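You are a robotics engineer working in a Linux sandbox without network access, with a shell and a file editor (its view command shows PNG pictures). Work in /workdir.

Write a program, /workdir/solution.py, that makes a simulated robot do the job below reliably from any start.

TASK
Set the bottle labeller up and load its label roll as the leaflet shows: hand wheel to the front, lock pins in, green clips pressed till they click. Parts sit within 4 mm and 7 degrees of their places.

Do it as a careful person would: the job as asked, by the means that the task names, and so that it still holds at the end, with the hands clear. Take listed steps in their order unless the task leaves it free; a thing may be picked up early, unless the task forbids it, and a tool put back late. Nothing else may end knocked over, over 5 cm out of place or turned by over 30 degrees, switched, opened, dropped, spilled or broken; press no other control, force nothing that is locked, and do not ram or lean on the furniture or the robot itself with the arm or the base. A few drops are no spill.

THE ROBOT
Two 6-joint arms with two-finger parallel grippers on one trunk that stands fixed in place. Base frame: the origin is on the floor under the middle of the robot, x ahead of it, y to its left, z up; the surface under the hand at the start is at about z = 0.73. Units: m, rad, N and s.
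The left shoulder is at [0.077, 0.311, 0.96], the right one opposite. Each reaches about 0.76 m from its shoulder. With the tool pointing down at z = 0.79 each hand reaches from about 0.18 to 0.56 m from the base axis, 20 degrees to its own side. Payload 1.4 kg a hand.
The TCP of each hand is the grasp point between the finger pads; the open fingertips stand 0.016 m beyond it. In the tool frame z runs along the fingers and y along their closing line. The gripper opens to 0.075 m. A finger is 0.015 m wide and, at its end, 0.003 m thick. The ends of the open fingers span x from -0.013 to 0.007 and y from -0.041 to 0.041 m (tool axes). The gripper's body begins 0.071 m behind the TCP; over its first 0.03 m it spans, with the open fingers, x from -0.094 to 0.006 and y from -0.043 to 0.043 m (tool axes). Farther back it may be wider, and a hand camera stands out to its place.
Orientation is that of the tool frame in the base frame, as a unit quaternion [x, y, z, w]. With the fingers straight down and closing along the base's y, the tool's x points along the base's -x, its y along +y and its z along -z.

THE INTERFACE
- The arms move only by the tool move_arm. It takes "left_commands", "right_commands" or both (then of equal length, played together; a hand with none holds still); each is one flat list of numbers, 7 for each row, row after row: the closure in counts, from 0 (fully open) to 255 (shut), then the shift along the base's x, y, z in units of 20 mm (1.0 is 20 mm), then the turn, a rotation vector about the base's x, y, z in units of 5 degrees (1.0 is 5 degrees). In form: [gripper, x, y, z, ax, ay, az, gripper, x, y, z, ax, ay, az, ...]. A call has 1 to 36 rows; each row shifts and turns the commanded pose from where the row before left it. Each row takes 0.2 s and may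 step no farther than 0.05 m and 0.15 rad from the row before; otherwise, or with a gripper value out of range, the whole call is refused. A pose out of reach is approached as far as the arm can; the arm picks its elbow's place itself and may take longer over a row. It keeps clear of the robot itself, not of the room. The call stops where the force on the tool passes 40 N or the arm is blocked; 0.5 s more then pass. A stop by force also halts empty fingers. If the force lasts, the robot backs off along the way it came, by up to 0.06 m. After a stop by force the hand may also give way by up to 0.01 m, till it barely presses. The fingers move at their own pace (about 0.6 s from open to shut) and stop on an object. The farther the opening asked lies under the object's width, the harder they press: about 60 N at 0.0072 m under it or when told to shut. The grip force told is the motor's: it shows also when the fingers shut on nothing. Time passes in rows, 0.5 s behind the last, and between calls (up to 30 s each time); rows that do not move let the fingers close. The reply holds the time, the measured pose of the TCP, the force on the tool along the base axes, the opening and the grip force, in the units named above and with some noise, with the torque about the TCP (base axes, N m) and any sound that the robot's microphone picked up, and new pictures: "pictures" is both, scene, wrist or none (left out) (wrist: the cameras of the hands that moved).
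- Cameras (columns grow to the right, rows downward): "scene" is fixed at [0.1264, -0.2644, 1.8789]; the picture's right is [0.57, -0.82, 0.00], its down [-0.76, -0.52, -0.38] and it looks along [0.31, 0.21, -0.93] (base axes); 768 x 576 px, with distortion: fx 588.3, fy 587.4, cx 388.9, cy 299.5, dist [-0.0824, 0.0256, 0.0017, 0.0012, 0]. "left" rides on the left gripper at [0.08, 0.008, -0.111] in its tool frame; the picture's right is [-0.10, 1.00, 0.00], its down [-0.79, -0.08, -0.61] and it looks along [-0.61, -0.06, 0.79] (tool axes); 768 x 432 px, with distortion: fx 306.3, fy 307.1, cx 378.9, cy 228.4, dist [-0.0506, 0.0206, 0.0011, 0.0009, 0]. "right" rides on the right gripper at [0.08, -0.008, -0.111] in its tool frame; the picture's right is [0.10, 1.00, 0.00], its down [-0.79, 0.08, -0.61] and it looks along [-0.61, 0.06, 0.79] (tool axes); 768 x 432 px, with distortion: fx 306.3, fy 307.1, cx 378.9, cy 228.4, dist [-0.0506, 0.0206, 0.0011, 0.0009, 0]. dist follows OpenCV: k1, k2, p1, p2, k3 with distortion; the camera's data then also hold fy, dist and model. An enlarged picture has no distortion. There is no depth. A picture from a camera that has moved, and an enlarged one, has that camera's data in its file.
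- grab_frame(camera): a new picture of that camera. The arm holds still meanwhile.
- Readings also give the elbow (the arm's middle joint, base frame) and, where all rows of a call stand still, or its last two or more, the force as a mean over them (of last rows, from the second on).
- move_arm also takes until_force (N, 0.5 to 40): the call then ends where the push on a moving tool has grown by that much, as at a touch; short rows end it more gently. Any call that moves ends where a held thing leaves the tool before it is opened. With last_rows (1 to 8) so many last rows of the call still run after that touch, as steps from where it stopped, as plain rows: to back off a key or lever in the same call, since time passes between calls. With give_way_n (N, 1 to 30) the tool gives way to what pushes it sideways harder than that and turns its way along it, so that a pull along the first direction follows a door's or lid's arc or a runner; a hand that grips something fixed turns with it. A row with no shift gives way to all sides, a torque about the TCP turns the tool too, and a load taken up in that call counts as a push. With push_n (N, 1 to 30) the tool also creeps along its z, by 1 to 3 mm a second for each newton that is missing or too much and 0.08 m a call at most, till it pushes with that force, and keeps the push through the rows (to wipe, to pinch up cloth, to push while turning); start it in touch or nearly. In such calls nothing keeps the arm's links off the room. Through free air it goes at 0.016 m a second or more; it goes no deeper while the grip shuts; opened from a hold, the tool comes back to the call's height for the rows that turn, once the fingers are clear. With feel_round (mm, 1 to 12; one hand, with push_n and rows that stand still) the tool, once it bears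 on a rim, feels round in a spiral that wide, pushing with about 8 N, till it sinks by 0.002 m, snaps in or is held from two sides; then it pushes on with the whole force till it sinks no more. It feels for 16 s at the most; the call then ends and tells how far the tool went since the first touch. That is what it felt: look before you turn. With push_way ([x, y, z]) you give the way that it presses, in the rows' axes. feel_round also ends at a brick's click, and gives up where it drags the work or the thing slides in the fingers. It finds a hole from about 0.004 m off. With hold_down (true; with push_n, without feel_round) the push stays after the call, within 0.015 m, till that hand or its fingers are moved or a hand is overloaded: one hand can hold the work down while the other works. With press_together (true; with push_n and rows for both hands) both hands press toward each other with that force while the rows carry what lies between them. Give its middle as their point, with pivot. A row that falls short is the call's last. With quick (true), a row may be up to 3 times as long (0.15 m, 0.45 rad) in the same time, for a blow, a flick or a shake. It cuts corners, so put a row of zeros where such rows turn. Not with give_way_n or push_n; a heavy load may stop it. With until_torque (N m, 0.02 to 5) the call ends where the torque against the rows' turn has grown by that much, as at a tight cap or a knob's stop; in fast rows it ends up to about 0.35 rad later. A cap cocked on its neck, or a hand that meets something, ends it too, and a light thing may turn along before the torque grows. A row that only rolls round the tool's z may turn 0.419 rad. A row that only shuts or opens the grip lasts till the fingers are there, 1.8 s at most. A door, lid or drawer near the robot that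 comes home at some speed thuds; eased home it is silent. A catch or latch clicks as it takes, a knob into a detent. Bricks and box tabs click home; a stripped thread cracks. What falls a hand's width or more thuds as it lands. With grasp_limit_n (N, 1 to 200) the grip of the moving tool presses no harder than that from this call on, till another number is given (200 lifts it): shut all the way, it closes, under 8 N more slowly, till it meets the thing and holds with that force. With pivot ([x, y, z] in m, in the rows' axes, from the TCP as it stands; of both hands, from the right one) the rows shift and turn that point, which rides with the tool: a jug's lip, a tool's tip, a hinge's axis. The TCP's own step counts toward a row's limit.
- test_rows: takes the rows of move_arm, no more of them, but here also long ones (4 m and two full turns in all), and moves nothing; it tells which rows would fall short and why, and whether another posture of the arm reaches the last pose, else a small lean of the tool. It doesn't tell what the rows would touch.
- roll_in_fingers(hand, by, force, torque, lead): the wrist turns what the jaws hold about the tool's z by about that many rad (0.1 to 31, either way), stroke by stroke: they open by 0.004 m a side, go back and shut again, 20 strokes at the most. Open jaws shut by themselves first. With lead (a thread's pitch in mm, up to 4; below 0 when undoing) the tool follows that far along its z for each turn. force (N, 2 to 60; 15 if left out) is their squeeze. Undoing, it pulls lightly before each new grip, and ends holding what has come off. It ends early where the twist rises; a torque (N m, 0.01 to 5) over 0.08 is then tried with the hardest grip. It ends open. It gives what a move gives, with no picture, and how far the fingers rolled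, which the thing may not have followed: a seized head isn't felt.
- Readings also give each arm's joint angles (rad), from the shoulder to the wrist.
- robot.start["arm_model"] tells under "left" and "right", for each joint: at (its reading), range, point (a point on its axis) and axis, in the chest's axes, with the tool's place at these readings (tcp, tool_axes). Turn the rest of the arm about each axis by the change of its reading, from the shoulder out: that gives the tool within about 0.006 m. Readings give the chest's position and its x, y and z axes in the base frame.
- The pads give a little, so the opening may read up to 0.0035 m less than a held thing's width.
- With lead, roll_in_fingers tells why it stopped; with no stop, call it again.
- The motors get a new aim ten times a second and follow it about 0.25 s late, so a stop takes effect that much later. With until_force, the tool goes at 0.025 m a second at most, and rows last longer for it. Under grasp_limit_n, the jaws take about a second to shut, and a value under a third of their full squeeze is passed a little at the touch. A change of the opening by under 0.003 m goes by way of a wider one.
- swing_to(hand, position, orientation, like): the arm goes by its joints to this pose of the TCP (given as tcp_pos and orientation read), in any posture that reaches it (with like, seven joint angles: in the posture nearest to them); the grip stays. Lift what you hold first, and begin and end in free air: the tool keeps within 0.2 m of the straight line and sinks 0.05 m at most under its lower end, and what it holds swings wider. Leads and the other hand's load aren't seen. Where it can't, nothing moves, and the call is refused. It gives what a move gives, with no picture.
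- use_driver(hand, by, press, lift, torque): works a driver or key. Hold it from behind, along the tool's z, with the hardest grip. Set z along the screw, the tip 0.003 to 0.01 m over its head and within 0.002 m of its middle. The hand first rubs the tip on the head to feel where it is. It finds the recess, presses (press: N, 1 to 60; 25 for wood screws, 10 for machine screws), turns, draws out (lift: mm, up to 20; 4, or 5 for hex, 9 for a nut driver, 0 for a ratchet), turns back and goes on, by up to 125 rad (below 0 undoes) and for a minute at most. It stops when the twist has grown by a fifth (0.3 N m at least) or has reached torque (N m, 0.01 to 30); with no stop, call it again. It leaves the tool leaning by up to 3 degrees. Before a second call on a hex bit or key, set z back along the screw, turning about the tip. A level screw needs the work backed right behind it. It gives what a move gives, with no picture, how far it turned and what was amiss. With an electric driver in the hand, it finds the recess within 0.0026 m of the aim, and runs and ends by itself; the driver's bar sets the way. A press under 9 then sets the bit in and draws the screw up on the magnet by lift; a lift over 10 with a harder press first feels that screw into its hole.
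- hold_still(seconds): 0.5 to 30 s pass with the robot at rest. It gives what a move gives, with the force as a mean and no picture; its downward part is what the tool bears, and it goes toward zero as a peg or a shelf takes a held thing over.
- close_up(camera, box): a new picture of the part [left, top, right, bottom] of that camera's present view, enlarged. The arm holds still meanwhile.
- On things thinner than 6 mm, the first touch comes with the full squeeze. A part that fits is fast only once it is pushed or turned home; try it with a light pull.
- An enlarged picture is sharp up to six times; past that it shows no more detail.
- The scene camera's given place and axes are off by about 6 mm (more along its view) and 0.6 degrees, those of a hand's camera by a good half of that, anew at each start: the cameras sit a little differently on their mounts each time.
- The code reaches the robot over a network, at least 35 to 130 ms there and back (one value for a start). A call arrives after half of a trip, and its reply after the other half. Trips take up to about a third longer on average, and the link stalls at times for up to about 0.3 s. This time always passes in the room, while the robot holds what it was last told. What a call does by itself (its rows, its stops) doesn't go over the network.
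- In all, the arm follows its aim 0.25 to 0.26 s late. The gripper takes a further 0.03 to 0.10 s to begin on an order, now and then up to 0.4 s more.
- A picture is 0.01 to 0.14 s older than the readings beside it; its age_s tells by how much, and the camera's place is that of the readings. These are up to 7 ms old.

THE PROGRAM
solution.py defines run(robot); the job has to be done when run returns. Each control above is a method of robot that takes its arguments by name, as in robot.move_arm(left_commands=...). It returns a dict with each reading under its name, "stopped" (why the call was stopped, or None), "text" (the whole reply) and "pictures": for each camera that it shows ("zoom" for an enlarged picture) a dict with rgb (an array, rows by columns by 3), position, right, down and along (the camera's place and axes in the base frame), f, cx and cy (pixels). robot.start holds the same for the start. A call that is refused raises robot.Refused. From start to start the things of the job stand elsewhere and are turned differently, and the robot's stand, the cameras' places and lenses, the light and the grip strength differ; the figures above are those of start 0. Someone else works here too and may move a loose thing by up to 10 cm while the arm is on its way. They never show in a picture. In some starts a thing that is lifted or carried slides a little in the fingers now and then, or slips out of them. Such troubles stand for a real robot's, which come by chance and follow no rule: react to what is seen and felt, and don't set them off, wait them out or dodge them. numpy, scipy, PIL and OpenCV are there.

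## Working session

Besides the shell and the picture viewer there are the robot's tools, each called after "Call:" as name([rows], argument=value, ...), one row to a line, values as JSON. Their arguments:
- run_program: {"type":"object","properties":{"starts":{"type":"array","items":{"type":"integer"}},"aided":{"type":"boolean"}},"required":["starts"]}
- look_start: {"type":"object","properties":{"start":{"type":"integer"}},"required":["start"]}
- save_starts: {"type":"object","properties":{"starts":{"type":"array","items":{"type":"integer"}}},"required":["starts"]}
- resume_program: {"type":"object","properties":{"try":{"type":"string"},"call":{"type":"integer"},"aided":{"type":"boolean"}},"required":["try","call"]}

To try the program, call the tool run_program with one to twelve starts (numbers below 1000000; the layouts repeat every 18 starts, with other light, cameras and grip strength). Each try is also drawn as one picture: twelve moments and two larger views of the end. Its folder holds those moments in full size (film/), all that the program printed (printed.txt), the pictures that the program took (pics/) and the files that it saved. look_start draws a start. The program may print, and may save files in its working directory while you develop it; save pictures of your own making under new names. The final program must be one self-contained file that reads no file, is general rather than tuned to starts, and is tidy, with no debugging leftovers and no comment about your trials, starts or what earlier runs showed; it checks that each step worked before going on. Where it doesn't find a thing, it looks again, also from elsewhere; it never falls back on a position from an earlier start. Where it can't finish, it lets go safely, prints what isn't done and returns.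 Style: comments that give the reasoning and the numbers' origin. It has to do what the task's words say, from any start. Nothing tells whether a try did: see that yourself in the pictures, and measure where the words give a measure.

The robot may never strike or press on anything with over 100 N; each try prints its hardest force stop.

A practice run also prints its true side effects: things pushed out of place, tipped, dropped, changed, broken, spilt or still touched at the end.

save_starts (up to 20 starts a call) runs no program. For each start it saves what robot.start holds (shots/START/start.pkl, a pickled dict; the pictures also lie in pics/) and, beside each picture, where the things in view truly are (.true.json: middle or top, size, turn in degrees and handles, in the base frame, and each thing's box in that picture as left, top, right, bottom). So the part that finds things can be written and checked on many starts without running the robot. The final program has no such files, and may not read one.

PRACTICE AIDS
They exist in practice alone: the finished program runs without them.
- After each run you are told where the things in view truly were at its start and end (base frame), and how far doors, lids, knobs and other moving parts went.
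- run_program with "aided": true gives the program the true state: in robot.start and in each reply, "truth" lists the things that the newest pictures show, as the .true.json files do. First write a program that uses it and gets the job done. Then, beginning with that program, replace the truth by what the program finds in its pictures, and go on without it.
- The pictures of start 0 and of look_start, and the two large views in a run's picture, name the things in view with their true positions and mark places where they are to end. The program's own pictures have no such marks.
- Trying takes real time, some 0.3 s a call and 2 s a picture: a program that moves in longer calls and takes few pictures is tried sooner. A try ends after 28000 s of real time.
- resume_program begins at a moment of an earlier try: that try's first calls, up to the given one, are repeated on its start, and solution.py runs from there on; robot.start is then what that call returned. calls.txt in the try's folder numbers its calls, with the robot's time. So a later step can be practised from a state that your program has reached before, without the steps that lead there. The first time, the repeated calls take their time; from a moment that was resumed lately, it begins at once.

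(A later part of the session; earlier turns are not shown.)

```bash
cd /workdir; ls; wc -l src/*.py dev/*.py; cat build.sh
```

```text
__pycache__
build.sh
dev
mont.py
pics
rect.py
runs
shots
solution.py
src
start0
   86 src/10_geom.py
  135 src/20_shape.py
  144 src/30_parts.py
  243 src/40_vision.py
  152 src/50_arm.py
   46 src/55_bench.py
  162 src/60_hand.py
  104 src/70_plan.py
  138 src/80_work.py
   56 dev/aid.py
   37 dev/ba.py
   28 dev/e1.py
   15 dev/e2.py
   47 dev/kin0.py
   17 dev/lib.py
   25 dev/m1.py
   20 dev/m2.py
   31 dev/m3.py
   30 dev/m4.py
   14 dev/mktruth.py
   32 dev/mot0.py
   96 dev/pm.py
   13 dev/t1.py
   16 dev/t2.py
   21 dev/t3.py
   14 dev/tile.py
 1722 total
#!/bin/bash
# usage: build.sh [dev file appended]
cd /workdir; cat src/[0-9]*.py > solution.py
for f in "$@"; do cat $f >> solution.py; done
python3 -m py_compile solution.py
```

```bash
cd /workdir; cat src/00*.py src/10_geom.py src/20_shape.py src/30_parts.py
```

```text
from functools import cached_property, lru_cache

import numpy as np
import cv2
from scipy.linalg import block_diag
from scipy.spatial import ConvexHull
from scipy.spatial.transform import Rotation

MM = 0.001
DEG = np.pi / 180
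EX, EY, EZ = np.eye(3)


# ---------------------------------------------------------------------------------------------
# Poses (4 x 4 matrices)
# ---------------------------------------------------------------------------------------------

def unit(v):
    v = np.asarray(v, float)
    return v / np.maximum(np.linalg.norm(v, axis=-1, keepdims=True), 1e-12)


def rot(vector):
    return cv2.Rodrigues(np.asarray(vector, float))[0]


def rotvec(matrix):
    return Rotation.from_matrix(matrix).as_rotvec()


def pose(position=(0, 0, 0), rotation=None):
    T = np.eye(4)
    T[:3, 3] = position
    if rotation is not None:
        T[:3, :3] = rotation
    return T


def inv(T):
    return pose(-T[:3, :3].T @ T[:3, 3], T[:3, :3].T)


def apply(T, points):
    return np.asarray(points, float) @ T[:3, :3].T + T[:3, 3]


def shifted(T, by):
    return pose(T[:3, 3] + by, T[:3, :3])


def twist(delta, pivot):
    """The motion that turns by delta[3:] about the pivot and shifts by delta[:3]."""
    R = rot(delta[3:])
    return pose(pivot + delta[:3] - R @ pivot, R)


def difference(T, start):
    """Shift and turn, in the outer frame, that lead from start to T."""
    return np.r_[T[:3, 3] - start[:3, 3], rotvec(T[:3, :3] @ start[:3, :3].T)]


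def moved(T, delta):
    return twist(delta, T[:3, 3]) @ T


def skew(v):
    return np.array([[0, -v[2], v[1]], [v[2], 0, -v[0]], [-v[1], v[0], 0.0]])


def turn_between(a, b):
    """The smallest rotation that takes direction a to direction b."""
    axis = np.cross(a, b)
    return rot(unit(axis) * np.arctan2(np.linalg.norm(axis), np.dot(a, b)))


def angle_between(a, b):
    return np.arctan2(np.linalg.norm(np.cross(a, b)), np.dot(a, b))


def spread(shift_mm, turn_deg, axes=None):
    """Covariance of a pose from standard deviations along and about the given axes."""
    sigma = np.r_[np.broadcast_to(shift_mm, 3) * MM, np.broadcast_to(turn_deg, 3) * DEG]
    B = np.kron(np.eye(2), np.eye(3) if axes is None else axes)
    return B @ np.diag(sigma ** 2) @ B.T


# ---------------------------------------------------------------------------------------------
# Shapes: the edges that a camera sees of a thing, and convex solids that hide and obstruct
# ---------------------------------------------------------------------------------------------

class Shape:
    """Built in millimetres, stored in metres."""
    STEP = 1.0      # mm between edge samples

    def __init__(self):
        self.edges = np.zeros((0, 13))      # point, tangent, both face normals, colour
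        self.mantles = np.zeros((0, 9))     # point on the axis, axis, radius, slope, colour
        self.solids = []                    # planes (normal, offset), centre, bounding radius
        self.corners = np.zeros((0, 3))

    def _add(self, points, tangent, normal1, normal2, colour):
        columns = [np.broadcast_to(c, points.shape) for c in (tangent, normal1, normal2)]
        rows = np.column_stack([points * MM, *columns, np.full(len(points), colour)])
        self.edges = np.vstack([self.edges, rows])

    def _fractions(self, length):
        count = max(int(length / self.STEP + 0.37), 1)
        return (np.arange(count)[:, None] + 0.5) / count

    def line(self, a, b, normal1, normal2, colour=0):
        a, b = np.array(a, float), np.array(b, float)
        points = a + (b - a) * self._fractions(np.linalg.norm(b - a))
        self._add(points, unit(b - a), normal1, normal2, colour)
        return self

    def solid(self, corners):
        corners = np.array(corners, float) * MM
        planes = np.unique(ConvexHull(corners).equations.round(7), axis=0)
        centre = (corners.min(0) + corners.max(0)) / 2
        self.solids.append((planes, centre, np.linalg.norm(corners - centre, axis=1).max()))
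        self.corners = np.vstack([self.corners, corners])
        self.half = np.ptp(self.corners, axis=0) / 2
        self.middle = self.corners.min(0) + self.half
        return self

    def block(self, *spans):
        return self.solid([(x, y, z) for x in spans[0] for y in spans[1] for z in spans[2]])

    def prism(self, outline, axis, span, colour=0, hollow=False):
        """The edges of an anticlockwise outline, in the two axes after `axis`, drawn out over span."""
        u, v, w = np.roll(np.eye(3), -axis - 1, axis=0)
        corners = np.array([a * u + b * v for a, b in outline])
        following = np.roll(corners, -1, axis=0)
        normals = unit(np.cross(following - corners, w)) * (-1 if hollow else 1)
        for a, b, normal, before in zip(corners, following, normals, np.roll(normals, 1, axis=0)):
            self.line(a + span[0] * w, b + span[0] * w, normal, w if hollow else -w, colour)
            self.line(a + span[1] * w, b + span[1] * w, normal, w, colour)
            self.line(a + span[0] * w, a + span[1] * w, normal, before, colour)
        return self

    def box(self, x, y, z, colour=0):
        self.prism([(x[0], y[0]), (x[1], y[0]), (x[1], y[1]), (x[0], y[1])], 2, z, colour)
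        return self.block(x, y, z)

    def socket(self, centre, inner, wall, z, colour=0):
        """A rectangular frame that stands on a plate."""
        def outline(half):
            return np.array(centre) + half * np.array([(-1, -1), (1, -1), (1, 1), (-1, 1)])
        inside, outside = outline(np.array(inner) / 2), outline(np.array(inner) / 2 + wall)
        self.prism(outside, 2, z, colour).prism(inside, 2, z, colour, hollow=True)
        for k in (0, 2):
            self.block((outside[k, 0], inside[k, 0]), outside[::2, 1], z)
            self.block(outside[::2, 0], (outside[k, 1], inside[k, 1]), z)
        return self

    def ring(self, centre, axis, radius, slant1, slant2, colour=0):
        """A circular edge; the slants are its faces' normals as (axial, radial)."""
        u, v, w = np.roll(np.eye(3), -axis - 1, axis=0)
        phi = 2 * np.pi * self._fractions(2 * np.pi * radius)
        out = np.cos(phi) * u + np.sin(phi) * v
        self._add(centre + radius * out, np.cross(w, out), slant1[0] * w + slant1[1] * out,
                  slant2[0] * w + slant2[1] * out, colour)
        return self

    def lathe(self, profile, centre=(0, 0, 0), axis=0, colour=0):
        """A turned body from its profile of (position along the axis, radius)."""
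        u, v, w = np.roll(np.eye(3), -axis - 1, axis=0)
        profile = np.array([(profile[0][0], 0), *profile, (profile[-1][0], 0)], float)
        slants = unit(np.diff(profile, axis=0))[:, ::-1] * (-1, 1)
        for (at, radius), before, after in zip(profile[1:-1], slants, slants[1:]):
            self.ring(centre + at * w, axis, radius, before, after, colour)
        phi = np.arange(16)[:, None] * np.pi / 8
        for a, b in zip(profile[1:-1], profile[2:-1]):
            if b[0] > a[0]:
                at, radius = (a + (b - a) * self._fractions(b[0] - a[0])).T
                rest = np.tile([(b[1] - a[1]) / (b[0] - a[0]), colour], (len(at), 1))
                rows = [(centre + at[:, None] * w) * MM, np.tile(w, (len(at), 1)), radius * MM, rest]
                self.mantles = np.vstack([self.mantles, np.column_stack(rows)])
                self.solid(np.vstack([centre + s * w + r * (np.cos(phi) * u + np.sin(phi) * v)
                                      for s, r in (a, b)]))
        return self

    def samples(self, eye):
        """Edge samples as seen from the eye: point, tangent, outward direction where the edge is an
        outline (else zero), colour, and whether any of its faces is turned to the eye."""
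        point, tangent, n1, n2 = np.split(self.edges[:, :12], 4, axis=1)
        front1, front2 = (((eye - point) * n).sum(1) > 0 for n in (n1, n2))
        parts = [(point, tangent, unit(n1 + n2) * (front1 != front2)[:, None], self.edges[:, 12],
                  front1 | front2)]
        middle, axis, (radius, slope, colour) = self.mantles[:, :3], self.mantles[:, 3:6], self.mantles[:, 6:].T
        along = ((eye - middle) * axis).sum(1)
        across = eye - middle - along[:, None] * axis
        cos = (radius + slope * along) / np.maximum(np.linalg.norm(across, axis=1), 1e-9)
        sin = np.sqrt(np.maximum(1 - cos ** 2, 0))
        for side in (-1, 1):
            out = cos[:, None] * unit(across) + side * sin[:, None] * np.cross(axis, unit(across))
            parts.append((middle + radius[:, None] * out, unit(axis + slope[:, None] * out), out, colour,
                          np.abs(cos) < 1))
        return [np.concatenate(column) for column in zip(*parts)]

    def hides(self, points, eye, margin):
        """Which points lie behind the solids, grown by the margin?"""
        hidden = np.zeros(len(points), bool)
        ray = points - eye
        length2 = (ray * ray).sum(1)
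        for planes, centre, radius in self.solids:
            nearest = np.clip(ray @ (centre - eye) / length2, 0, 1)[:, None] * ray + eye - centre
            near = np.flatnonzero(((nearest * nearest).sum(1) < (radius + abs(margin)) ** 2) & ~hidden)
            if len(near):
                start = planes[:, :3] @ eye + planes[:, 3] - margin
                rate = ray[near] @ planes[:, :3].T + 1e-12
                cross = -start / rate
                enter = np.where(rate < 0, cross, 0).max(1)
                hidden[near] = np.maximum(enter, 0) < np.minimum(np.where(rate > 0, cross, 1).min(1), 1)
        return hidden

    def distance(self, points):
        """How far each point is from the solids; near corners a little less than the truth."""
        return np.min([(points @ planes[:, :3].T + planes[:, 3]).max(1) for planes, _, _ in self.solids], axis=0)


# ---------------------------------------------------------------------------------------------
# The kit. Sizes are in mm, measured in close views. Every part has the frame that it will have in
# the labeller: x to the back, y to the left, z up, with the origin in its middle.
# ---------------------------------------------------------------------------------------------

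YELLOW, BLUE, RED, ORANGE, GREEN, BLACK, TEAL = range(1, 8)
# Hue and its tolerance, range of saturation, range of brightness. The wood is yellow too, but paler.
COLOURS = {YELLOW: ((43, 9), (0.66, 1), (0.2, 9)), BLUE: ((216, 20), (0.33, 1), (0.1, 9)),
           RED: ((3, 10), (0.6, 1), (0.1, 9)), ORANGE: ((20, 8), (0.68, 1), (0.2, 9)),
           GREEN: ((118, 19), (0.35, 1), (0.2, 9)), BLACK: ((0, 180), (0, 0.5), (0, 0.42)),
           TEAL: ((152, 28), (0.16, 1), (0.08, 9))}

DECK = 10                       # top of the base plate
SOCKET_X, SOCKET_Y, SOCKET_TOP = 56, -95, 24
SHAFTS, SHAFT_Z, SHAFT_END, SHAFT_RADIUS = (118.4, 35.2), 85, -49, 12       # left and right
WALL, PIN_X = 28, -36           # the face that the reels lie against; the holes in the shafts
PLATE_TOP = DECK + 55
# The notches of a side plate, from left to right: place, width, depth.
PEEL_NOTCH, BLACK_NOTCH, KEY_NOTCH, ORANGE_NOTCH = (45, 5.1, 20), (12, 9, 18), (-8, 6.6, 7), (-28, 9, 18)
AXLE = 3.8
PEEL_EAR = -5.5                 # the lower edge of the peel plate's ears


def base_shape():
    shape = Shape().box((-85, 85), (-170, 170), (0, DECK - 0.3))
    shape.box((WALL + 0.4, 37.3), (8.8, 154.7), (DECK, 105))
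    for y in SHAFTS:
        shape.lathe([(SHAFT_END, 9), (SHAFT_END + 4, SHAFT_RADIUS), (WALL, SHAFT_RADIUS)], (0, y, SHAFT_Z))
        shape.ring(np.array([PIN_X, y, SHAFT_Z + SHAFT_RADIUS - 0.45]), 2, 3.7, (1, 0), (1, 0))
    for x in (-SOCKET_X, SOCKET_X):
        shape.socket((x, SOCKET_Y), (9, 121), 3.8, (DECK, SOCKET_TOP - 0.4))
    label = [(-77.7, 30.1, DECK), (-62, 30.1, DECK), (-62, 130, DECK), (-77.7, 130, DECK)]
    for a, b in zip(label, label[1:] + label[:1]):
        shape.line(a, b, EZ, EZ)
    return shape


PLATE_HOLDERS, PEEL_HOLDER = ((59.8, -35.2), (117.8, -35.2)), (-59.7, 71.9)
DISC_HOLDERS, PIN_STANDS = ((-105.2, 50.6), (-25.3, 50.6)), ((84.7, 74.8), (84.7, 19.8))


def roller_board_shape():
    shape = Shape().box((-150, 150), (-105, 105), (0, 8))
    for place in PLATE_HOLDERS:
        shape.socket(place, (10.8, 123.4), 3, (8, 16))
    shape.socket(PEEL_HOLDER, (104.8, 4.8), 3.5, (8, 16))
    for x in (-89.6, -21.4):
        for y in (7.4, -62):
            shape.box((x - 3.7, x + 3.7), (y - 15.8, y + 15.8), (8, 16.4))
    return shape


def reel_board_shape():
    shape = Shape().box((-150, 150), (-105, 105), (0, 8))
    for place in DISC_HOLDERS:
        shape.socket(place, (10, 54.7), 3.4, (8, 20))
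    for x, y in PIN_STANDS:
        shape.lathe([(8, 7.6), (37, 7.6)], (x, y, 0), axis=2)
    for x, half, rails in ((-82.6, 24.3, (-77.5, -31.2)), (48.3, 30, (-72.1, -37.8))):
        for y in rails:
            shape.box((x - half, x + half), (y - 2.4, y + 2.4), (8, 13))
    return shape


def plate_shape():
    outline = [(-60, -27.5), (60, -27.5), (60, 27.5)]
    for y, width, depth in (PEEL_NOTCH, BLACK_NOTCH, KEY_NOTCH, ORANGE_NOTCH):
        outline += [(y + side * width / 2, 27.5 - low * depth) for side, low in ((1, 0), (1, 1), (-1, 1), (-1, 0))]
    outline.append((-60, 27.5))
    shape = Shape().prism(outline, 0, (-4, 4))
    for (left, top), (right, _) in zip(outline[2::2], outline[3::2]):
        shape.block((-4, 4), (right, left), (-27.5, top))
    return shape


def peel_shape():
    half = [(18, 68), (PEEL_EAR, 68), (PEEL_EAR, 51.2), (-18, 51.2)]
    shape = Shape().prism(half + [(z, -x) for z, x in half[::-1]], 1, (-2, 2))
    return shape.block((-51.2, 51.2), (-2, 2), (-18, 18)).block((-68, 68), (-2, 2), (PEEL_EAR, 18))


def mirrored(half):
    return [(-x, radius) for x, radius in half[::-1]] + half


def roller_shape(colour, front, back):
    collar = [(47, 6.8), (50, 6.8), (50, AXLE)]
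    shape = Shape().lathe([(-47, 13.9), (47, 13.9)], colour=colour).lathe(collar + [(back, AXLE)])
    return shape.lathe(front + mirrored(collar)[:3])


def reel_shape(half, bores, colour=0):
    shape = Shape().lathe(mirrored(half), colour=colour)
    for side in (-1, 1):
        for radius in bores:
            shape.ring(EX * side * half[-1][0], 0, radius, (side, 0), (side, 0))
    return shape


def finger_shape(gap):
    """The fingers, in the tool frame, and the gripper's body behind them."""
    shape = Shape()
    # Cuts across a finger: z, x of its front and back, y of its inside and of its outside in front and behind.
    cuts = [(16, 6, -5.6, 0, 2.6, 2.6), (-10.2, 6.3, -27.9, 0.56, 7.1, 7.1), (-53.3, 6.7, -64.1, 3.1, 24.4, 13.6)]
    for side in (-1, 1):
        rings = [np.array([(x, side * (gap / 2 + y), z)
                           for x, y in ((front, inner), (front, outer), (back, behind), (back, inner))])
                 for z, front, back, inner, outer, behind in cuts]
        for near, far in zip(rings, rings[1:]):
            normals = side * unit(np.cross(np.roll(far, -1, axis=0) - far, near - far))
            normals *= np.sign(normals[0] @ EX)
            for k in range(4):
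                shape.line(near[k], far[k], normals[k], normals[k - 1])
                if near is rings[0]:
                    shape.line(near[k], near[(k + 1) % 4], normals[k], EZ)
            shape.solid(np.vstack([near, far]))
    return shape.block((-94, 7), (-gap / 2 - 24, gap / 2 + 24), (-101, cuts[-1][0]))


class Kind:
    """A kind of part. The fingers always close along its y."""

    def __init__(self, name, shape, width, holds, clearance, colour=0, axis=None, reversible=True):
        self.name, self.shape, self.colour = name, shape, colour
        self.width = width * MM                 # between the fingers
        self.holds = np.array(holds) * MM       # where the pads may lie, the best place first
        self.clearance = clearance * MM         # on each side, between the open fingers and the part
        self.axis = axis                        # of a round part
        self.reversible = reversible            # the same after half a turn about z


PLATE = Kind('side plate', plate_shape(), 31, [(0, -8, 23.5)], 3, reversible=False)
BLACK_ROLLER = Kind('black roller', roller_shape(BLACK, [(-66, AXLE)], 66), 28,
                    [(x, 0, z) for z in (1.5, 5) for x in (0, -14, 14)], 6, BLACK, EX)
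ORANGE_ROLLER = Kind('orange roller', roller_shape(ORANGE, [(-79.2, 19.7), (-66.2, 19.7), (-66.2, AXLE)], 65), 28,
                     [(x, 0, z) for z in (1.5, 5) for x in (-8, 6, -20)], 6, ORANGE, EX, reversible=False)
PEEL = Kind('peel plate', peel_shape(), 4, [(0, 0, 10)], 8)
CLIP = Kind('green clip', Shape().box((-7.4, 7.4), (-32, 32), (-7.5, 7.4), GREEN), 64, [(0, 0, 9.5), (0, 0, 11)], 3, GREEN)
DISC = Kind('guide disc', reel_shape([(4, 34)], [13.6], YELLOW), 68, [(-3.5, 0, 0)], 3.5, YELLOW, EX)
ROLL = Kind('label roll', reel_shape([(20, 28)], [13.9, 14.8]), 56, [(-6, 0, 0)], 8, 0, EX)
SPOOL = Kind('spool', reel_shape([(24.2, 16), (24.2, 20), (28, 20)], [12.8], BLUE), 32, [(-4, 0, 0), (-4, 0, 4.5)], 7, BLUE, EX)
PIN = Kind('lock pin', Shape().lathe([(-6.2, 6.5), (30, 6.5)], axis=2, colour=RED).lathe([(-30, 3), (-6.2, 3)], axis=2),
           13, [(0, 0, 16)], 9, RED, EZ, reversible=False)
cat: 'src/00*.py': No such file or directory
```

```bash
cd /workdir; cat src/40_vision.py
```

```text
# ---------------------------------------------------------------------------------------------
# Vision: shapes are fitted to the edges and colours of a picture
# ---------------------------------------------------------------------------------------------

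class Picture:
    BINS = 8        # edge directions told apart

    def __init__(self, data):
        axes = np.column_stack([data['right'], data['down'], data['along']])
        self.given = pose(data['position'], Rotation.from_matrix(axes).as_matrix())
        self.rgb = np.ascontiguousarray(data['rgb'])
        self.size = np.array(self.rgb.shape[1::-1])
        self.focal = np.array([data['f'], data.get('fy', data['f'])], float)
        self.centre = np.array([data['cx'], data['cy']], float)
        self.dist = np.array(data.get('dist', np.zeros(5)), float)
        self.masks = {}

    def project(self, points):
        """Pixels of points in the camera's frame; what is behind it lands outside the picture."""
        depth = np.maximum(points[..., 2], 1e-3)
        x, y = (np.clip(points[..., k] / depth, -2, 2) for k in (0, 1))
        k1, k2, p1, p2 = self.dist[:4]
        r2 = x * x + y * y
        gain = 1 + (k1 + k2 * r2) * r2
        bent = [x * gain + 2 * p1 * x * y + p2 * (r2 + 2 * x * x),
                y * gain + 2 * p2 * x * y + p1 * (r2 + 2 * y * y)]
        return np.stack(bent, -1) * self.focal + self.centre

    def rays(self, pixels):
        K = np.array([[self.focal[0], 0, self.centre[0]], [0, self.focal[1], self.centre[1]], [0, 0, 1]])
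        flat = cv2.undistortPoints(np.asarray(pixels, float).reshape(-1, 1, 2), K, self.dist)[:, 0]
        return np.column_stack([flat, np.ones(len(flat))])

    def inside(self, pixels, border=3):
        return ((pixels >= border) & (pixels < self.size - 1 - border)).all(-1)

    @cached_property
    def gradients(self):
        """Slopes of log brightness and of two colour ratios: they don't change with the exposure."""
        smooth = cv2.GaussianBlur(self.rgb.astype(np.float32), (0, 0), 0.9)
        r, g, b = cv2.split(np.log(smooth + 0.2 * smooth.mean()))
        channels = cv2.merge([0.3 * r + 0.55 * g + 0.15 * b, r - g, 0.8 * (b - g)])
        return [cv2.Scharr(channels, cv2.CV_32F, *order) / 32 for order in ((1, 0), (0, 1))]

    @cached_property
    def grain(self):
        """The slope that noise alone gives: most of a picture is smooth."""
        gx, gy = (g[::3, ::3] for g in self.gradients)
        return max(float(np.sqrt(np.median((gx * gx + gy * gy).sum(2)))), 0.003)

    @cached_property
    def edge_distances(self):
        """For each direction, how far every pixel is from the nearest edge that runs that way."""
        gx, gy = self.gradients
        xx, yy, xy = ((a * b).sum(2) for a, b in ((gx, gx), (gy, gy), (gx, gy)))
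        angle = 0.5 * np.arctan2(2 * xy, xx - yy)
        slope = np.sqrt(xx + yy) * (100 / self.grain)
        dx, dy = (np.clip(slope * f(angle), -3e4, 3e4).astype(np.int16) for f in (np.cos, np.sin))
        edges = cv2.Canny(dx, dy, 220, 350, L2gradient=True) > 0
        turn = angle * self.BINS / np.pi
        maps = []
        for k in range(self.BINS):
            alike = np.abs((turn - k + self.BINS / 2) % self.BINS - self.BINS / 2) < 0.95
            maps.append(cv2.distanceTransform((~(edges & alike)).astype(np.uint8), cv2.DIST_L2, 3))
        return np.minimum(np.stack(maps), 1e3)

    @cached_property
    def hsv(self):
        """Hue (degrees), saturation, and brightness as a multiple of the picture's bright parts."""
        smooth = cv2.GaussianBlur(self.rgb.astype(np.float32), (0, 0), 0.8)
        hue, saturation, value = cv2.split(cv2.cvtColor(smooth, cv2.COLOR_RGB2HSV))
        return hue, saturation, value / np.percentile(value[::4, ::4], 85)

    def mask(self, colour):
        if colour not in self.masks:
            hue, saturation, value = self.hsv
            (middle, width), (pale, rich), (dark, bright) = COLOURS[colour]
            self.masks[colour] = ((np.abs((hue - middle + 180) % 360 - 180) <= width)
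                                  & (saturation >= pale) & (saturation <= rich)
                                  & (value >= dark) & (value <= bright))
        return self.masks[colour]


class Body:
    def __init__(self, shape, T, margin=0.7 * MM):
        self.shape, self.T = shape, T
        self.margin = margin        # how much more than itself it may hide of other things

    def at(self, T):
        return Body(self.shape, T, self.margin)


class Marks:
    """The visible edge samples of some bodies in one picture, in the camera's frame."""

    def __init__(self, picture, camera, bodies, others, spacing, most):
        eye = camera[:3, 3]
        columns = []
        for body in bodies:
            point, tangent, out, colour, faced = body.shape.samples(apply(inv(body.T), eye))
            T = inv(camera) @ body.T
            columns.append((apply(T, point[faced]), tangent[faced] @ T[:3, :3].T,
                            out[faced] @ T[:3, :3].T, colour[faced]))
        point, tangent, out, colour = (np.concatenate(c) for c in zip(*columns))
        pixel = picture.project(point)
        run = picture.project(point + Shape.STEP * MM * tangent) - pixel
        length = np.linalg.norm(run, axis=1) * (picture.inside(pixel) & (point[:, 2] > 0.03))
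        spacing = max(spacing, length.sum() / (1.6 * most))
        keep = np.flatnonzero(np.diff(np.floor(np.cumsum(length) / spacing), prepend=0) > 0)
        for body in [*bodies, *others]:
            margin = -0.3 * MM if body in bodies else body.margin
            T = inv(body.T) @ camera
            keep = keep[~body.shape.hides(apply(T, point[keep]), T[:3, 3], margin)]
        self.picture, self.point, self.pixel = picture, point[keep], pixel[keep]
        self.normal = unit(run[keep])[:, ::-1] * (1, -1)
        side = ((picture.project(self.point + MM * out[keep]) - self.pixel) * self.normal).sum(1)
        self.normal[side < 0] *= -1
        self.colour = np.where(side != 0, colour[keep], 0).astype(int)

    def jacobian(self, pivot):
        """How the samples move across their edges, in pixels, for a shift and a turn about the pivot."""
        n = self.normal * self.picture.focal / self.point[:, 2:]
        g = np.column_stack([n, -(n * self.point[:, :2]).sum(1) / self.point[:, 2]])
        return np.hstack([g, np.cross(self.point - pivot, g)])

    def scores(self, deltas, pivot, blur):
        """Mean agreement with the picture, 0 to about 1, for each of many trial motions."""
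        R = Rotation.from_rotvec(deltas[:, 3:]).as_matrix().astype(np.float32)
        points = (self.point - pivot).astype(np.float32) @ R.transpose(0, 2, 1)
        pixel = self.picture.project(points + (pivot + deltas[:, None, :3]).astype(np.float32))

        def index(at):
            at = np.clip(at + 0.5, 0, self.picture.size - 1).astype(np.int32)
            return at[..., 1], at[..., 0]

        bins = np.round(np.arctan2(self.normal[:, 1], self.normal[:, 0]) * Picture.BINS / np.pi)
        distance = self.picture.edge_distances[(bins.astype(int) % Picture.BINS, *index(pixel))]
        score = np.exp(-0.5 * (distance / blur) ** 2)
        for colour in set(self.colour) - {0}:
            own = self.colour == colour
            mask, step = self.picture.mask(colour), self.normal[own] * np.clip(blur, 2.5, 6)
            within, beyond = (mask[index(pixel[:, own] + side * step)] for side in (-1, 1))
            score[:, own] += within * (1 - 0.5 * beyond) - 0.5
        return np.where(self.picture.inside(pixel), score, 0.2).mean(1)

    def crossings(self, reach):
        """Edges across each sample's normal: their offsets in pixels and their strengths, 0 to 1."""
        steps = np.arange(-reach - 1, reach + 2)
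        tangent = self.normal[:, ::-1] * (1, -1)
        line = self.pixel[:, None] + steps[:, None] * self.normal[:, None]
        gx, gy = (sum(cv2.remap(g, (line + s * tangent[:, None]).astype(np.float32), None, cv2.INTER_LINEAR)
                      for s in (-1.5, 0, 1.5)) / 3 for g in self.picture.gradients)
        across, along = (np.linalg.norm(gx * d[:, :1, None] + gy * d[:, 1:, None], axis=2)
                         for d in (self.normal, tangent))
        before, here, after = across[:, :-2], across[:, 1:-1], across[:, 2:]
        peak = (here > before) & (here >= after) & (along[:, 1:-1] < 0.6 * here)
        offset = steps[1:-1] + 0.5 * (before - after) / np.minimum(before - 2 * here + after, -1e-9)
        rise = np.maximum(here / self.picture.grain - 1.5, 0)
        return np.where(peak, offset, 0), peak * rise / (rise + 3)


class View:
    """Pictures taken from one place, the camera's pose, and the bodies that ride with the camera."""
    SCATTER = 2.0       # px; an edge is found to 0.5 px, but neighbouring samples share their bias

    def __init__(self, pictures, camera, riders=()):
        self.pictures, self.camera, self.riders = pictures, camera, list(riders)    # riders: in its frame

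    def _frame(self, bodies, covariance, pivot):
        pivot = bodies[0].T[:3, 3] if pivot is None else pivot
        B = np.kron(np.eye(2), self.camera[:3, :3])
        return apply(inv(self.camera), pivot), B, B.T @ covariance @ B

    def _marks(self, picture, bodies, motion, others, spacing, most):
        placed = [body.at(self.camera @ motion @ inv(self.camera) @ body.T) for body in bodies]
        riders = [rider.at(self.camera @ rider.T) for rider in self.riders]
        return Marks(picture, self.camera, placed, [*others, *riders], spacing, most)

    def search(self, bodies, covariance, others=(), pivot=None, picture=0):
        """The rigid motion of the bodies, within the covariance, that matches the picture best, and its
        score. Random trials are narrowed down as the edges are blurred less and less."""
        pivot, _, prior = self._frame(bodies, covariance, pivot)
        marks = self._marks(self.pictures[picture], bodies, np.eye(4), others, 3, 220)
        if len(marks.point) < 12:
            return np.eye(4), 0.0
        rng = np.random.default_rng(0)
        J = marks.jacobian(pivot)
        stiffness, weight = J.T @ J / len(J), np.linalg.inv(prior)
        wander = np.sqrt(np.trace(stiffness @ prior))
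        blurs = [b for b in (9, 6, 4, 2.7) if b < wander / 1.5] + [1.8, 1.3]

        def rate(deltas, blur):
            return marks.scores(deltas, pivot, blur) - 0.003 * ((deltas @ weight) * deltas).sum(1)

        best = rng.standard_normal((int(np.clip(80 * wander, 200, 2500)), 6)) @ np.linalg.cholesky(prior).T
        best[0] = 0
        best = best[np.argsort(-rate(best, blurs[0]))]
        for level, blur in enumerate(blurs):
            best = best[:max(24 >> level, 4)]
            root = np.linalg.cholesky(np.linalg.inv(2 * weight + stiffness * 8 / blur ** 2))
            for _ in range(4):
                trials = best[:, None] + rng.standard_normal((len(best), 24, 6)) @ root.T
                trials[:, 0] = best
                rates = rate(trials.reshape(-1, 6), blur).reshape(len(best), -1)
                best = trials[np.arange(len(best)), rates.argmax(1)][np.argsort(-rates.max(1))]
        return self.camera @ twist(best[0], pivot) @ inv(self.camera), float(rates.max())

    def refine(self, bodies, covariance, others=(), pivot=None, start=None):
        """Robust least squares on the edges. Returns the motion, its covariance, the share of the samples
        that lie on an edge, and their number."""
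        pivot, B, prior = self._frame(bodies, covariance, pivot)
        weight = np.linalg.inv(prior)
        delta = np.zeros(6)
        if start is not None:
            motion = inv(self.camera) @ start @ self.camera
            delta = np.r_[apply(motion, pivot) - pivot, rotvec(motion[:3, :3])]
        for widths in ((3, 2.2, 1.6), (1.6, 1.3, 1.1), (1.1, 1.1)):
            marks = [self._marks(p, bodies, twist(delta, pivot), others, 3, 700) for p in self.pictures]
            marks = [m for m in marks if len(m.point)]
            if sum(len(m.point) for m in marks) < 12:
                return np.eye(4), covariance, 0.0, 0
            J = np.vstack([m.jacobian(pivot + delta[:3]) for m in marks])
            offset, strength = (np.vstack(c) for c in zip(*(m.crossings(7) for m in marks)))
            # Bevels and model errors grow with the magnification: allow 0.25 mm for them.
            slack = np.concatenate([np.hypot(0.9, 0.25 * MM * m.picture.focal[0] / m.point[:, 2]) for m in marks])
            step, rows = np.zeros(6), np.arange(len(J))
            for width in widths:
                miss = (offset - (J @ step)[:, None]) / (width * slack[:, None])
                merit = strength * np.exp(-0.5 * miss ** 2)
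                choice = merit.argmax(1)
                w = merit[rows, choice] / (self.SCATTER * slack) ** 2
                information = weight + J.T @ (J * w[:, None])
                step = np.linalg.solve(information, J.T @ (w * offset[rows, choice]) - weight @ delta)
            delta = np.r_[delta[:3] + step[:3], rotvec(rot(step[3:]) @ rot(delta[3:]))]
        share = float(np.mean(merit[rows, choice] > 0.15))
        return (self.camera @ twist(delta, pivot) @ inv(self.camera),
                B @ np.linalg.inv(information) @ B.T, share, len(J))

    def fit(self, bodies, covariance, others=(), pivot=None):
        start, _ = self.search(bodies, covariance, others, pivot)
        return self.refine(bodies, covariance, others, pivot, start)
```

```bash
cd /workdir; cat src/50_arm.py src/55_bench.py
```

```text
# ---------------------------------------------------------------------------------------------
# Arms: kinematics, and moves that allow for the joints' friction
# ---------------------------------------------------------------------------------------------

class Chain:
    """Kinematics from the robot's arm model, for many postures at once."""
    JOINTS = [0, 1, 3, 4, 5, 6]     # the model's third joint is fixed
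    LEVER = np.array([1, 1, 1, 0.2, 0.2, 0.2])      # m a radian: weighs turns against shifts

    def __init__(self, model, tcp):
        self.at, self.limits, point, axis = (np.array(model[key], float)[self.JOINTS]
                                             for key in ('at', 'range', 'point', 'axis'))
        self.point = point + np.array(tcp) - model['tcp']
        self.axis = unit(axis)
        self.cross = np.array([skew(a) for a in self.axis])
        self.tool = pose(tcp, Rotation.from_matrix(np.transpose(model['tool_axes'])).as_matrix())

    def forward(self, q):
        """Tool poses and Jacobians."""
        turn = (np.asarray(q) - self.at)[..., None, None]
        links = np.zeros((*turn.shape[:-2], 4, 4))
        links[..., :3, :3] = np.eye(3) + np.sin(turn) * self.cross + (1 - np.cos(turn)) * (self.cross @ self.cross)
        links[..., :3, 3] = self.point - (links[..., :3, :3] @ self.point[..., None])[..., 0]
        links[..., 3, 3] = 1
        for k in range(1, 6):
            links[..., k, :, :] = links[..., k - 1, :, :] @ links[..., k, :, :]
        T = links[..., 5, :, :] @ self.tool
        axes = (links[..., :3, :3] @ self.axis[..., None])[..., 0]
        points = (links[..., :3, :3] @ self.point[..., None])[..., 0] + links[..., :3, 3]
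        J = np.concatenate([np.cross(axes, T[..., None, :3, 3] - points), axes], -1)
        return T, J.swapaxes(-1, -2)

    def inverse(self, T, seed=None):
        """Postures for tool poses, and how far each stays inside the joint limits (-1: out of reach)."""
        T = np.asarray(T)
        q = np.broadcast_to(self.at if seed is None else seed, (*T.shape[:-2], 6)).copy()
        if seed is None:
            out, home = T[..., :3, 3] - self.point[0], self.tool[:3, 3] - self.point[0]
            q[..., 0] += np.arctan2(out[..., 1], out[..., 0]) - np.arctan2(home[1], home[0])
            q[..., 5] = 0
        for _ in range(30):
            F, J = self.forward(q)
            turn = rotvec((T[..., :3, :3] @ F[..., :3, :3].swapaxes(-1, -2)).reshape(-1, 3, 3))
            miss = np.concatenate([T[..., :3, 3] - F[..., :3, 3], turn.reshape(*q.shape[:-1], 3)], -1) * self.LEVER
            if np.abs(miss).max() < 1e-5:
                break
            J = J * self.LEVER[:, None]
            step = np.linalg.solve(J.swapaxes(-1, -2) @ J + 1e-5 * np.eye(6), J.swapaxes(-1, -2) @ miss[..., None])[..., 0]
            step *= np.minimum(1, 0.5 / np.abs(step).max(-1, keepdims=True, initial=1e-9))
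            q = np.clip(q + step, *self.limits.T)
        room = np.minimum(q - self.limits[:, 0], self.limits[:, 1] - q).min(-1)
        return q, np.where(np.abs(miss).max(-1) < 3e-4, room, -1)


class Arm:
    """A joint is a soft spring with dry friction: it stays put until its aim is a dead band away, and then
    trails the aim by that much. Slow ramps make it jump, but short kicks move it by a few mrad."""
    BAND = np.array([8, 28, 14, 26, 18, 15]) * 1e-3         # rad, measured in slow moves to and fro
    KICK = np.array([13, 45, 27, 39, 31, 26]) * 1e-3        # rad; one row of this just starts a joint
    SCATTER = np.array([1, 3, 3.5, 3, 1.5, 2]) * 1e-3       # rad, of the step that a kick gives
    STIFFNESS = np.array([80, 80, 80, 10, 10, 10])          # N m a radian, measured by pressing on the table
    SUBSETS = (np.arange(1, 64)[:, None] >> np.arange(6)) % 2
    SHAKE = np.array([(1, 0, 0, 0, -1, 1), (0, 0.3, -0.5, 1, 0, 0), (-1, 0, 0, 0, 1, -1), (0, -0.3, 0.5, -1, 0, 0),
                      (1, 0, 0, 0, -1, -1), (0, 0.3, -0.5, 1, 0, 0), (-1, 0, 0, 0, 1, 1), (0, -0.3, 0.5, -1, 0, 0)])
    SPAN = 0.0752       # m between the open fingers

    def __init__(self, robot, side):
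        self.robot, self.side = robot, side
        self.chain = Chain(robot.start['arm_model'][side], robot.start[side + '_tcp_pos'])
        self.closure = 0
        self.read(robot.start)
        self.aim = self.q.copy()
        self.sag = np.zeros(6)          # aim less angle in the middle of the dead band
        self.kick = self.KICK.copy()

    def read(self, reply):
        """The angles come in steps of 1 mrad; the TCP's reading, in 0.1 mm, refines them."""
        self.reply = reply
        q = np.array(reply[self.side + '_joint angles'])[Chain.JOINTS]
        T, J = self.chain.forward(q)
        miss = reply[self.side + '_tcp_pos'] - T[:3, 3]
        self.q = q + J[:3].T @ np.linalg.solve(J[:3] @ J[:3].T + 0.05 * np.eye(3), miss)
        self.T, self.J = self.chain.forward(self.q)
        self.gap = reply[self.side + '_finger_gap']

    def play(self, aims, **options):
        """Send the joints through these aims, one a row, or more rows where a step is too long."""
        path = [self.aim]
        for aim in aims:
            aim = np.clip(aim, *(self.chain.limits + (0.01, -0.01)).T)
            speed = self.chain.forward(np.linspace(path[-1], aim, 9))[1] @ (aim - path[-1])
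            count = int(np.max(np.linalg.norm(speed.reshape(-1, 2, 3), axis=2) / (0.045, 0.14))) + 1
            path += list(np.linspace(path[-1], aim, count + 1)[1:])
        poses = self.chain.forward(path)[0]
        rows = [[self.closure, *difference(b, a) / np.repeat([20 * MM, 5 * DEG], 3)] for a, b in zip(poses, poses[1:])]
        self.aim = path[-1]
        for first in range(0, len(rows), 36):
            commands = {self.side + '_commands': np.ravel(rows[first:first + 36]).tolist()}
            self.read(self.robot.move_arm(**commands, pictures='none', **options))
            if self.reply['stopped']:
                self.aim, self.sag = self.q.copy(), np.zeros(6)     # a stop sets the aim back to the arm
                return False
        return True

    def follow(self, postures):
        """Through free air, one posture a row. Each aim leads by the dead band, and ends in its middle."""
        path = np.vstack([self.q, postures])
        lead = self.BAND * np.clip(np.diff(path, axis=0) / (0.05 * self.BAND), -1, 1)
        last = path[-1] + self.sag
        if self.play([*(path[1:] + self.sag + lead), last + lead[-1], last]):
            swept = np.abs(path[-1] - path[max(len(path) - 5, 0)]) > self.BAND
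            self.sag += 0.5 * swept * np.clip(path[-1] - self.q, -self.BAND, self.BAND)

    def settle(self, target, tolerance, tries=12):
        """Kick the joints until the tool's pose is within the tolerance (a covariance) of that posture's.
        Each time only those joints are kicked that promise more than their scatter spoils."""
        for _ in range(tries):
            miss = target - self.q
            H = self.J.T @ np.linalg.solve(tolerance, self.J)
            if miss @ H @ miss < 1:
                return True
            blocks = H * self.SUBSETS[:, None] * self.SUBSETS[:, :, None] + np.eye(6)
            steps = np.linalg.solve(blocks, (self.SUBSETS * (H @ miss))[..., None])[..., 0]
            costs = ((miss - steps) @ H * (miss - steps)).sum(1) + self.SUBSETS @ (self.SCATTER ** 2 * np.diag(H))
            step = steps[costs.argmin()]
            step *= min(1, 8 * MM / np.linalg.norm(self.J[:3] @ step), 0.04 / np.abs(step).max())
            side, before = np.sign(step), self.q
            self.play([before + self.sag + side * self.kick + step, before + self.sag + step])
            # What a joint fell short by moves that edge of its dead band.
            gone = side * (self.q - before)
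            short = np.where(gone < 0.0007, np.maximum(np.abs(step), 0.15 * self.BAND), np.abs(step) - gone)
            short = 0.3 * np.abs(side) * np.clip(short, -0.7 * self.BAND, 0.7 * self.BAND)
            self.sag += side * short
            self.kick = np.clip(self.kick + short, 0.7 * self.KICK, 1.5 * self.KICK)
        return False

    def shove(self, postures, force, point, shake=1.0):
        """Through the postures while a point that rides with the tool pushes with this force. The joints
        shake by so many dead bands, which lets chamfers and walls guide the tool."""
        push = self.J.T @ np.r_[force, np.cross(point - self.T[:3, 3], force)] / self.STIFFNESS
        lead = self.BAND * np.clip((postures[-1] - self.q + push) / (0.3 * self.BAND), -1, 1) * (1, 1, 1, 0.5, 0.5, 0.5)
        aims = [q + self.sag + lead + push * min((k + 1) / 3, 1)
                + shake * self.BAND * self.SHAKE[k % len(self.SHAKE)] for k, q in enumerate(postures)]
        return self.play([*aims, postures[-1] + self.sag + lead + push])

    def relax(self, rows=1):
        self.play([self.q + self.sag] * rows)

    def open_to(self, gap, rows=3, **options):
        self.closure = float(np.clip(255 * (1 - gap / self.SPAN), 0, 255))
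        self.play([self.aim] * rows, **options)

# ---------------------------------------------------------------------------------------------
# The bench: what stands where, and what room that leaves a hand
# ---------------------------------------------------------------------------------------------

TABLE = 0.73
DOWN = np.diag([-1.0, 1, -1])           # the tool pointing down, closing along y
PAD = np.array([-2, 0, 8]) * MM         # the point between the pads that is laid on a part


@lru_cache(maxsize=None)
def hand_points(gap):
    """Points on a hand that is open by so many mm, in the tool frame, and the room that each one needs."""
    edges = finger_shape(gap).edges[::4, :3]
    lower, upper = ([-94, -gap / 2 - 24, -101], [7, gap / 2 + 24, -53])
    blocks = [(lower, upper), ([-50, -45, -200], [50, 45, -101]), ([55, -24, -135], [100, 24, -98])]   # wrist, camera
    grids = [np.stack(np.meshgrid(*np.linspace(a, b, 5).T), -1).reshape(-1, 3) * MM for a, b in blocks]
    points = np.vstack([edges, *grids])
    return points, 1 * MM + 0.06 * np.linalg.norm(points - PAD, axis=1)


class Bench:
    def __init__(self):
        self.base, self.boards, self.things = None, [], []

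    def landmarks(self):
        return [self.base, *self.boards]

    def bodies(self):
        return [*self.landmarks(), *self.things]

    def room(self, points, without=(), more=()):
        """How far each point is from the table and the things, as far as that is under 6 cm."""
        flat = points.reshape(-1, 3)
        room = np.minimum(flat[:, 2] - TABLE, 0.06)
        for body in [*self.bodies(), *more]:
            if body not in without:
                local = apply(inv(body.T), flat)
                near = np.flatnonzero((np.abs(local - body.shape.middle) < body.shape.half + 0.06).all(1))
                room[near] = np.minimum(room[near], body.shape.distance(local[near]))
        return room.reshape(points.shape[:-1])

    def spare(self, tools, gap, without=(), more=()):
        """For each pose of the fingers, the least room that the hand has beyond what it needs."""
        points, needed = hand_points(round(gap / MM))
        return (self.room(points @ tools[:, :3, :3].swapaxes(1, 2) + tools[:, None, :3, 3], without, more) - needed).min(1)
```

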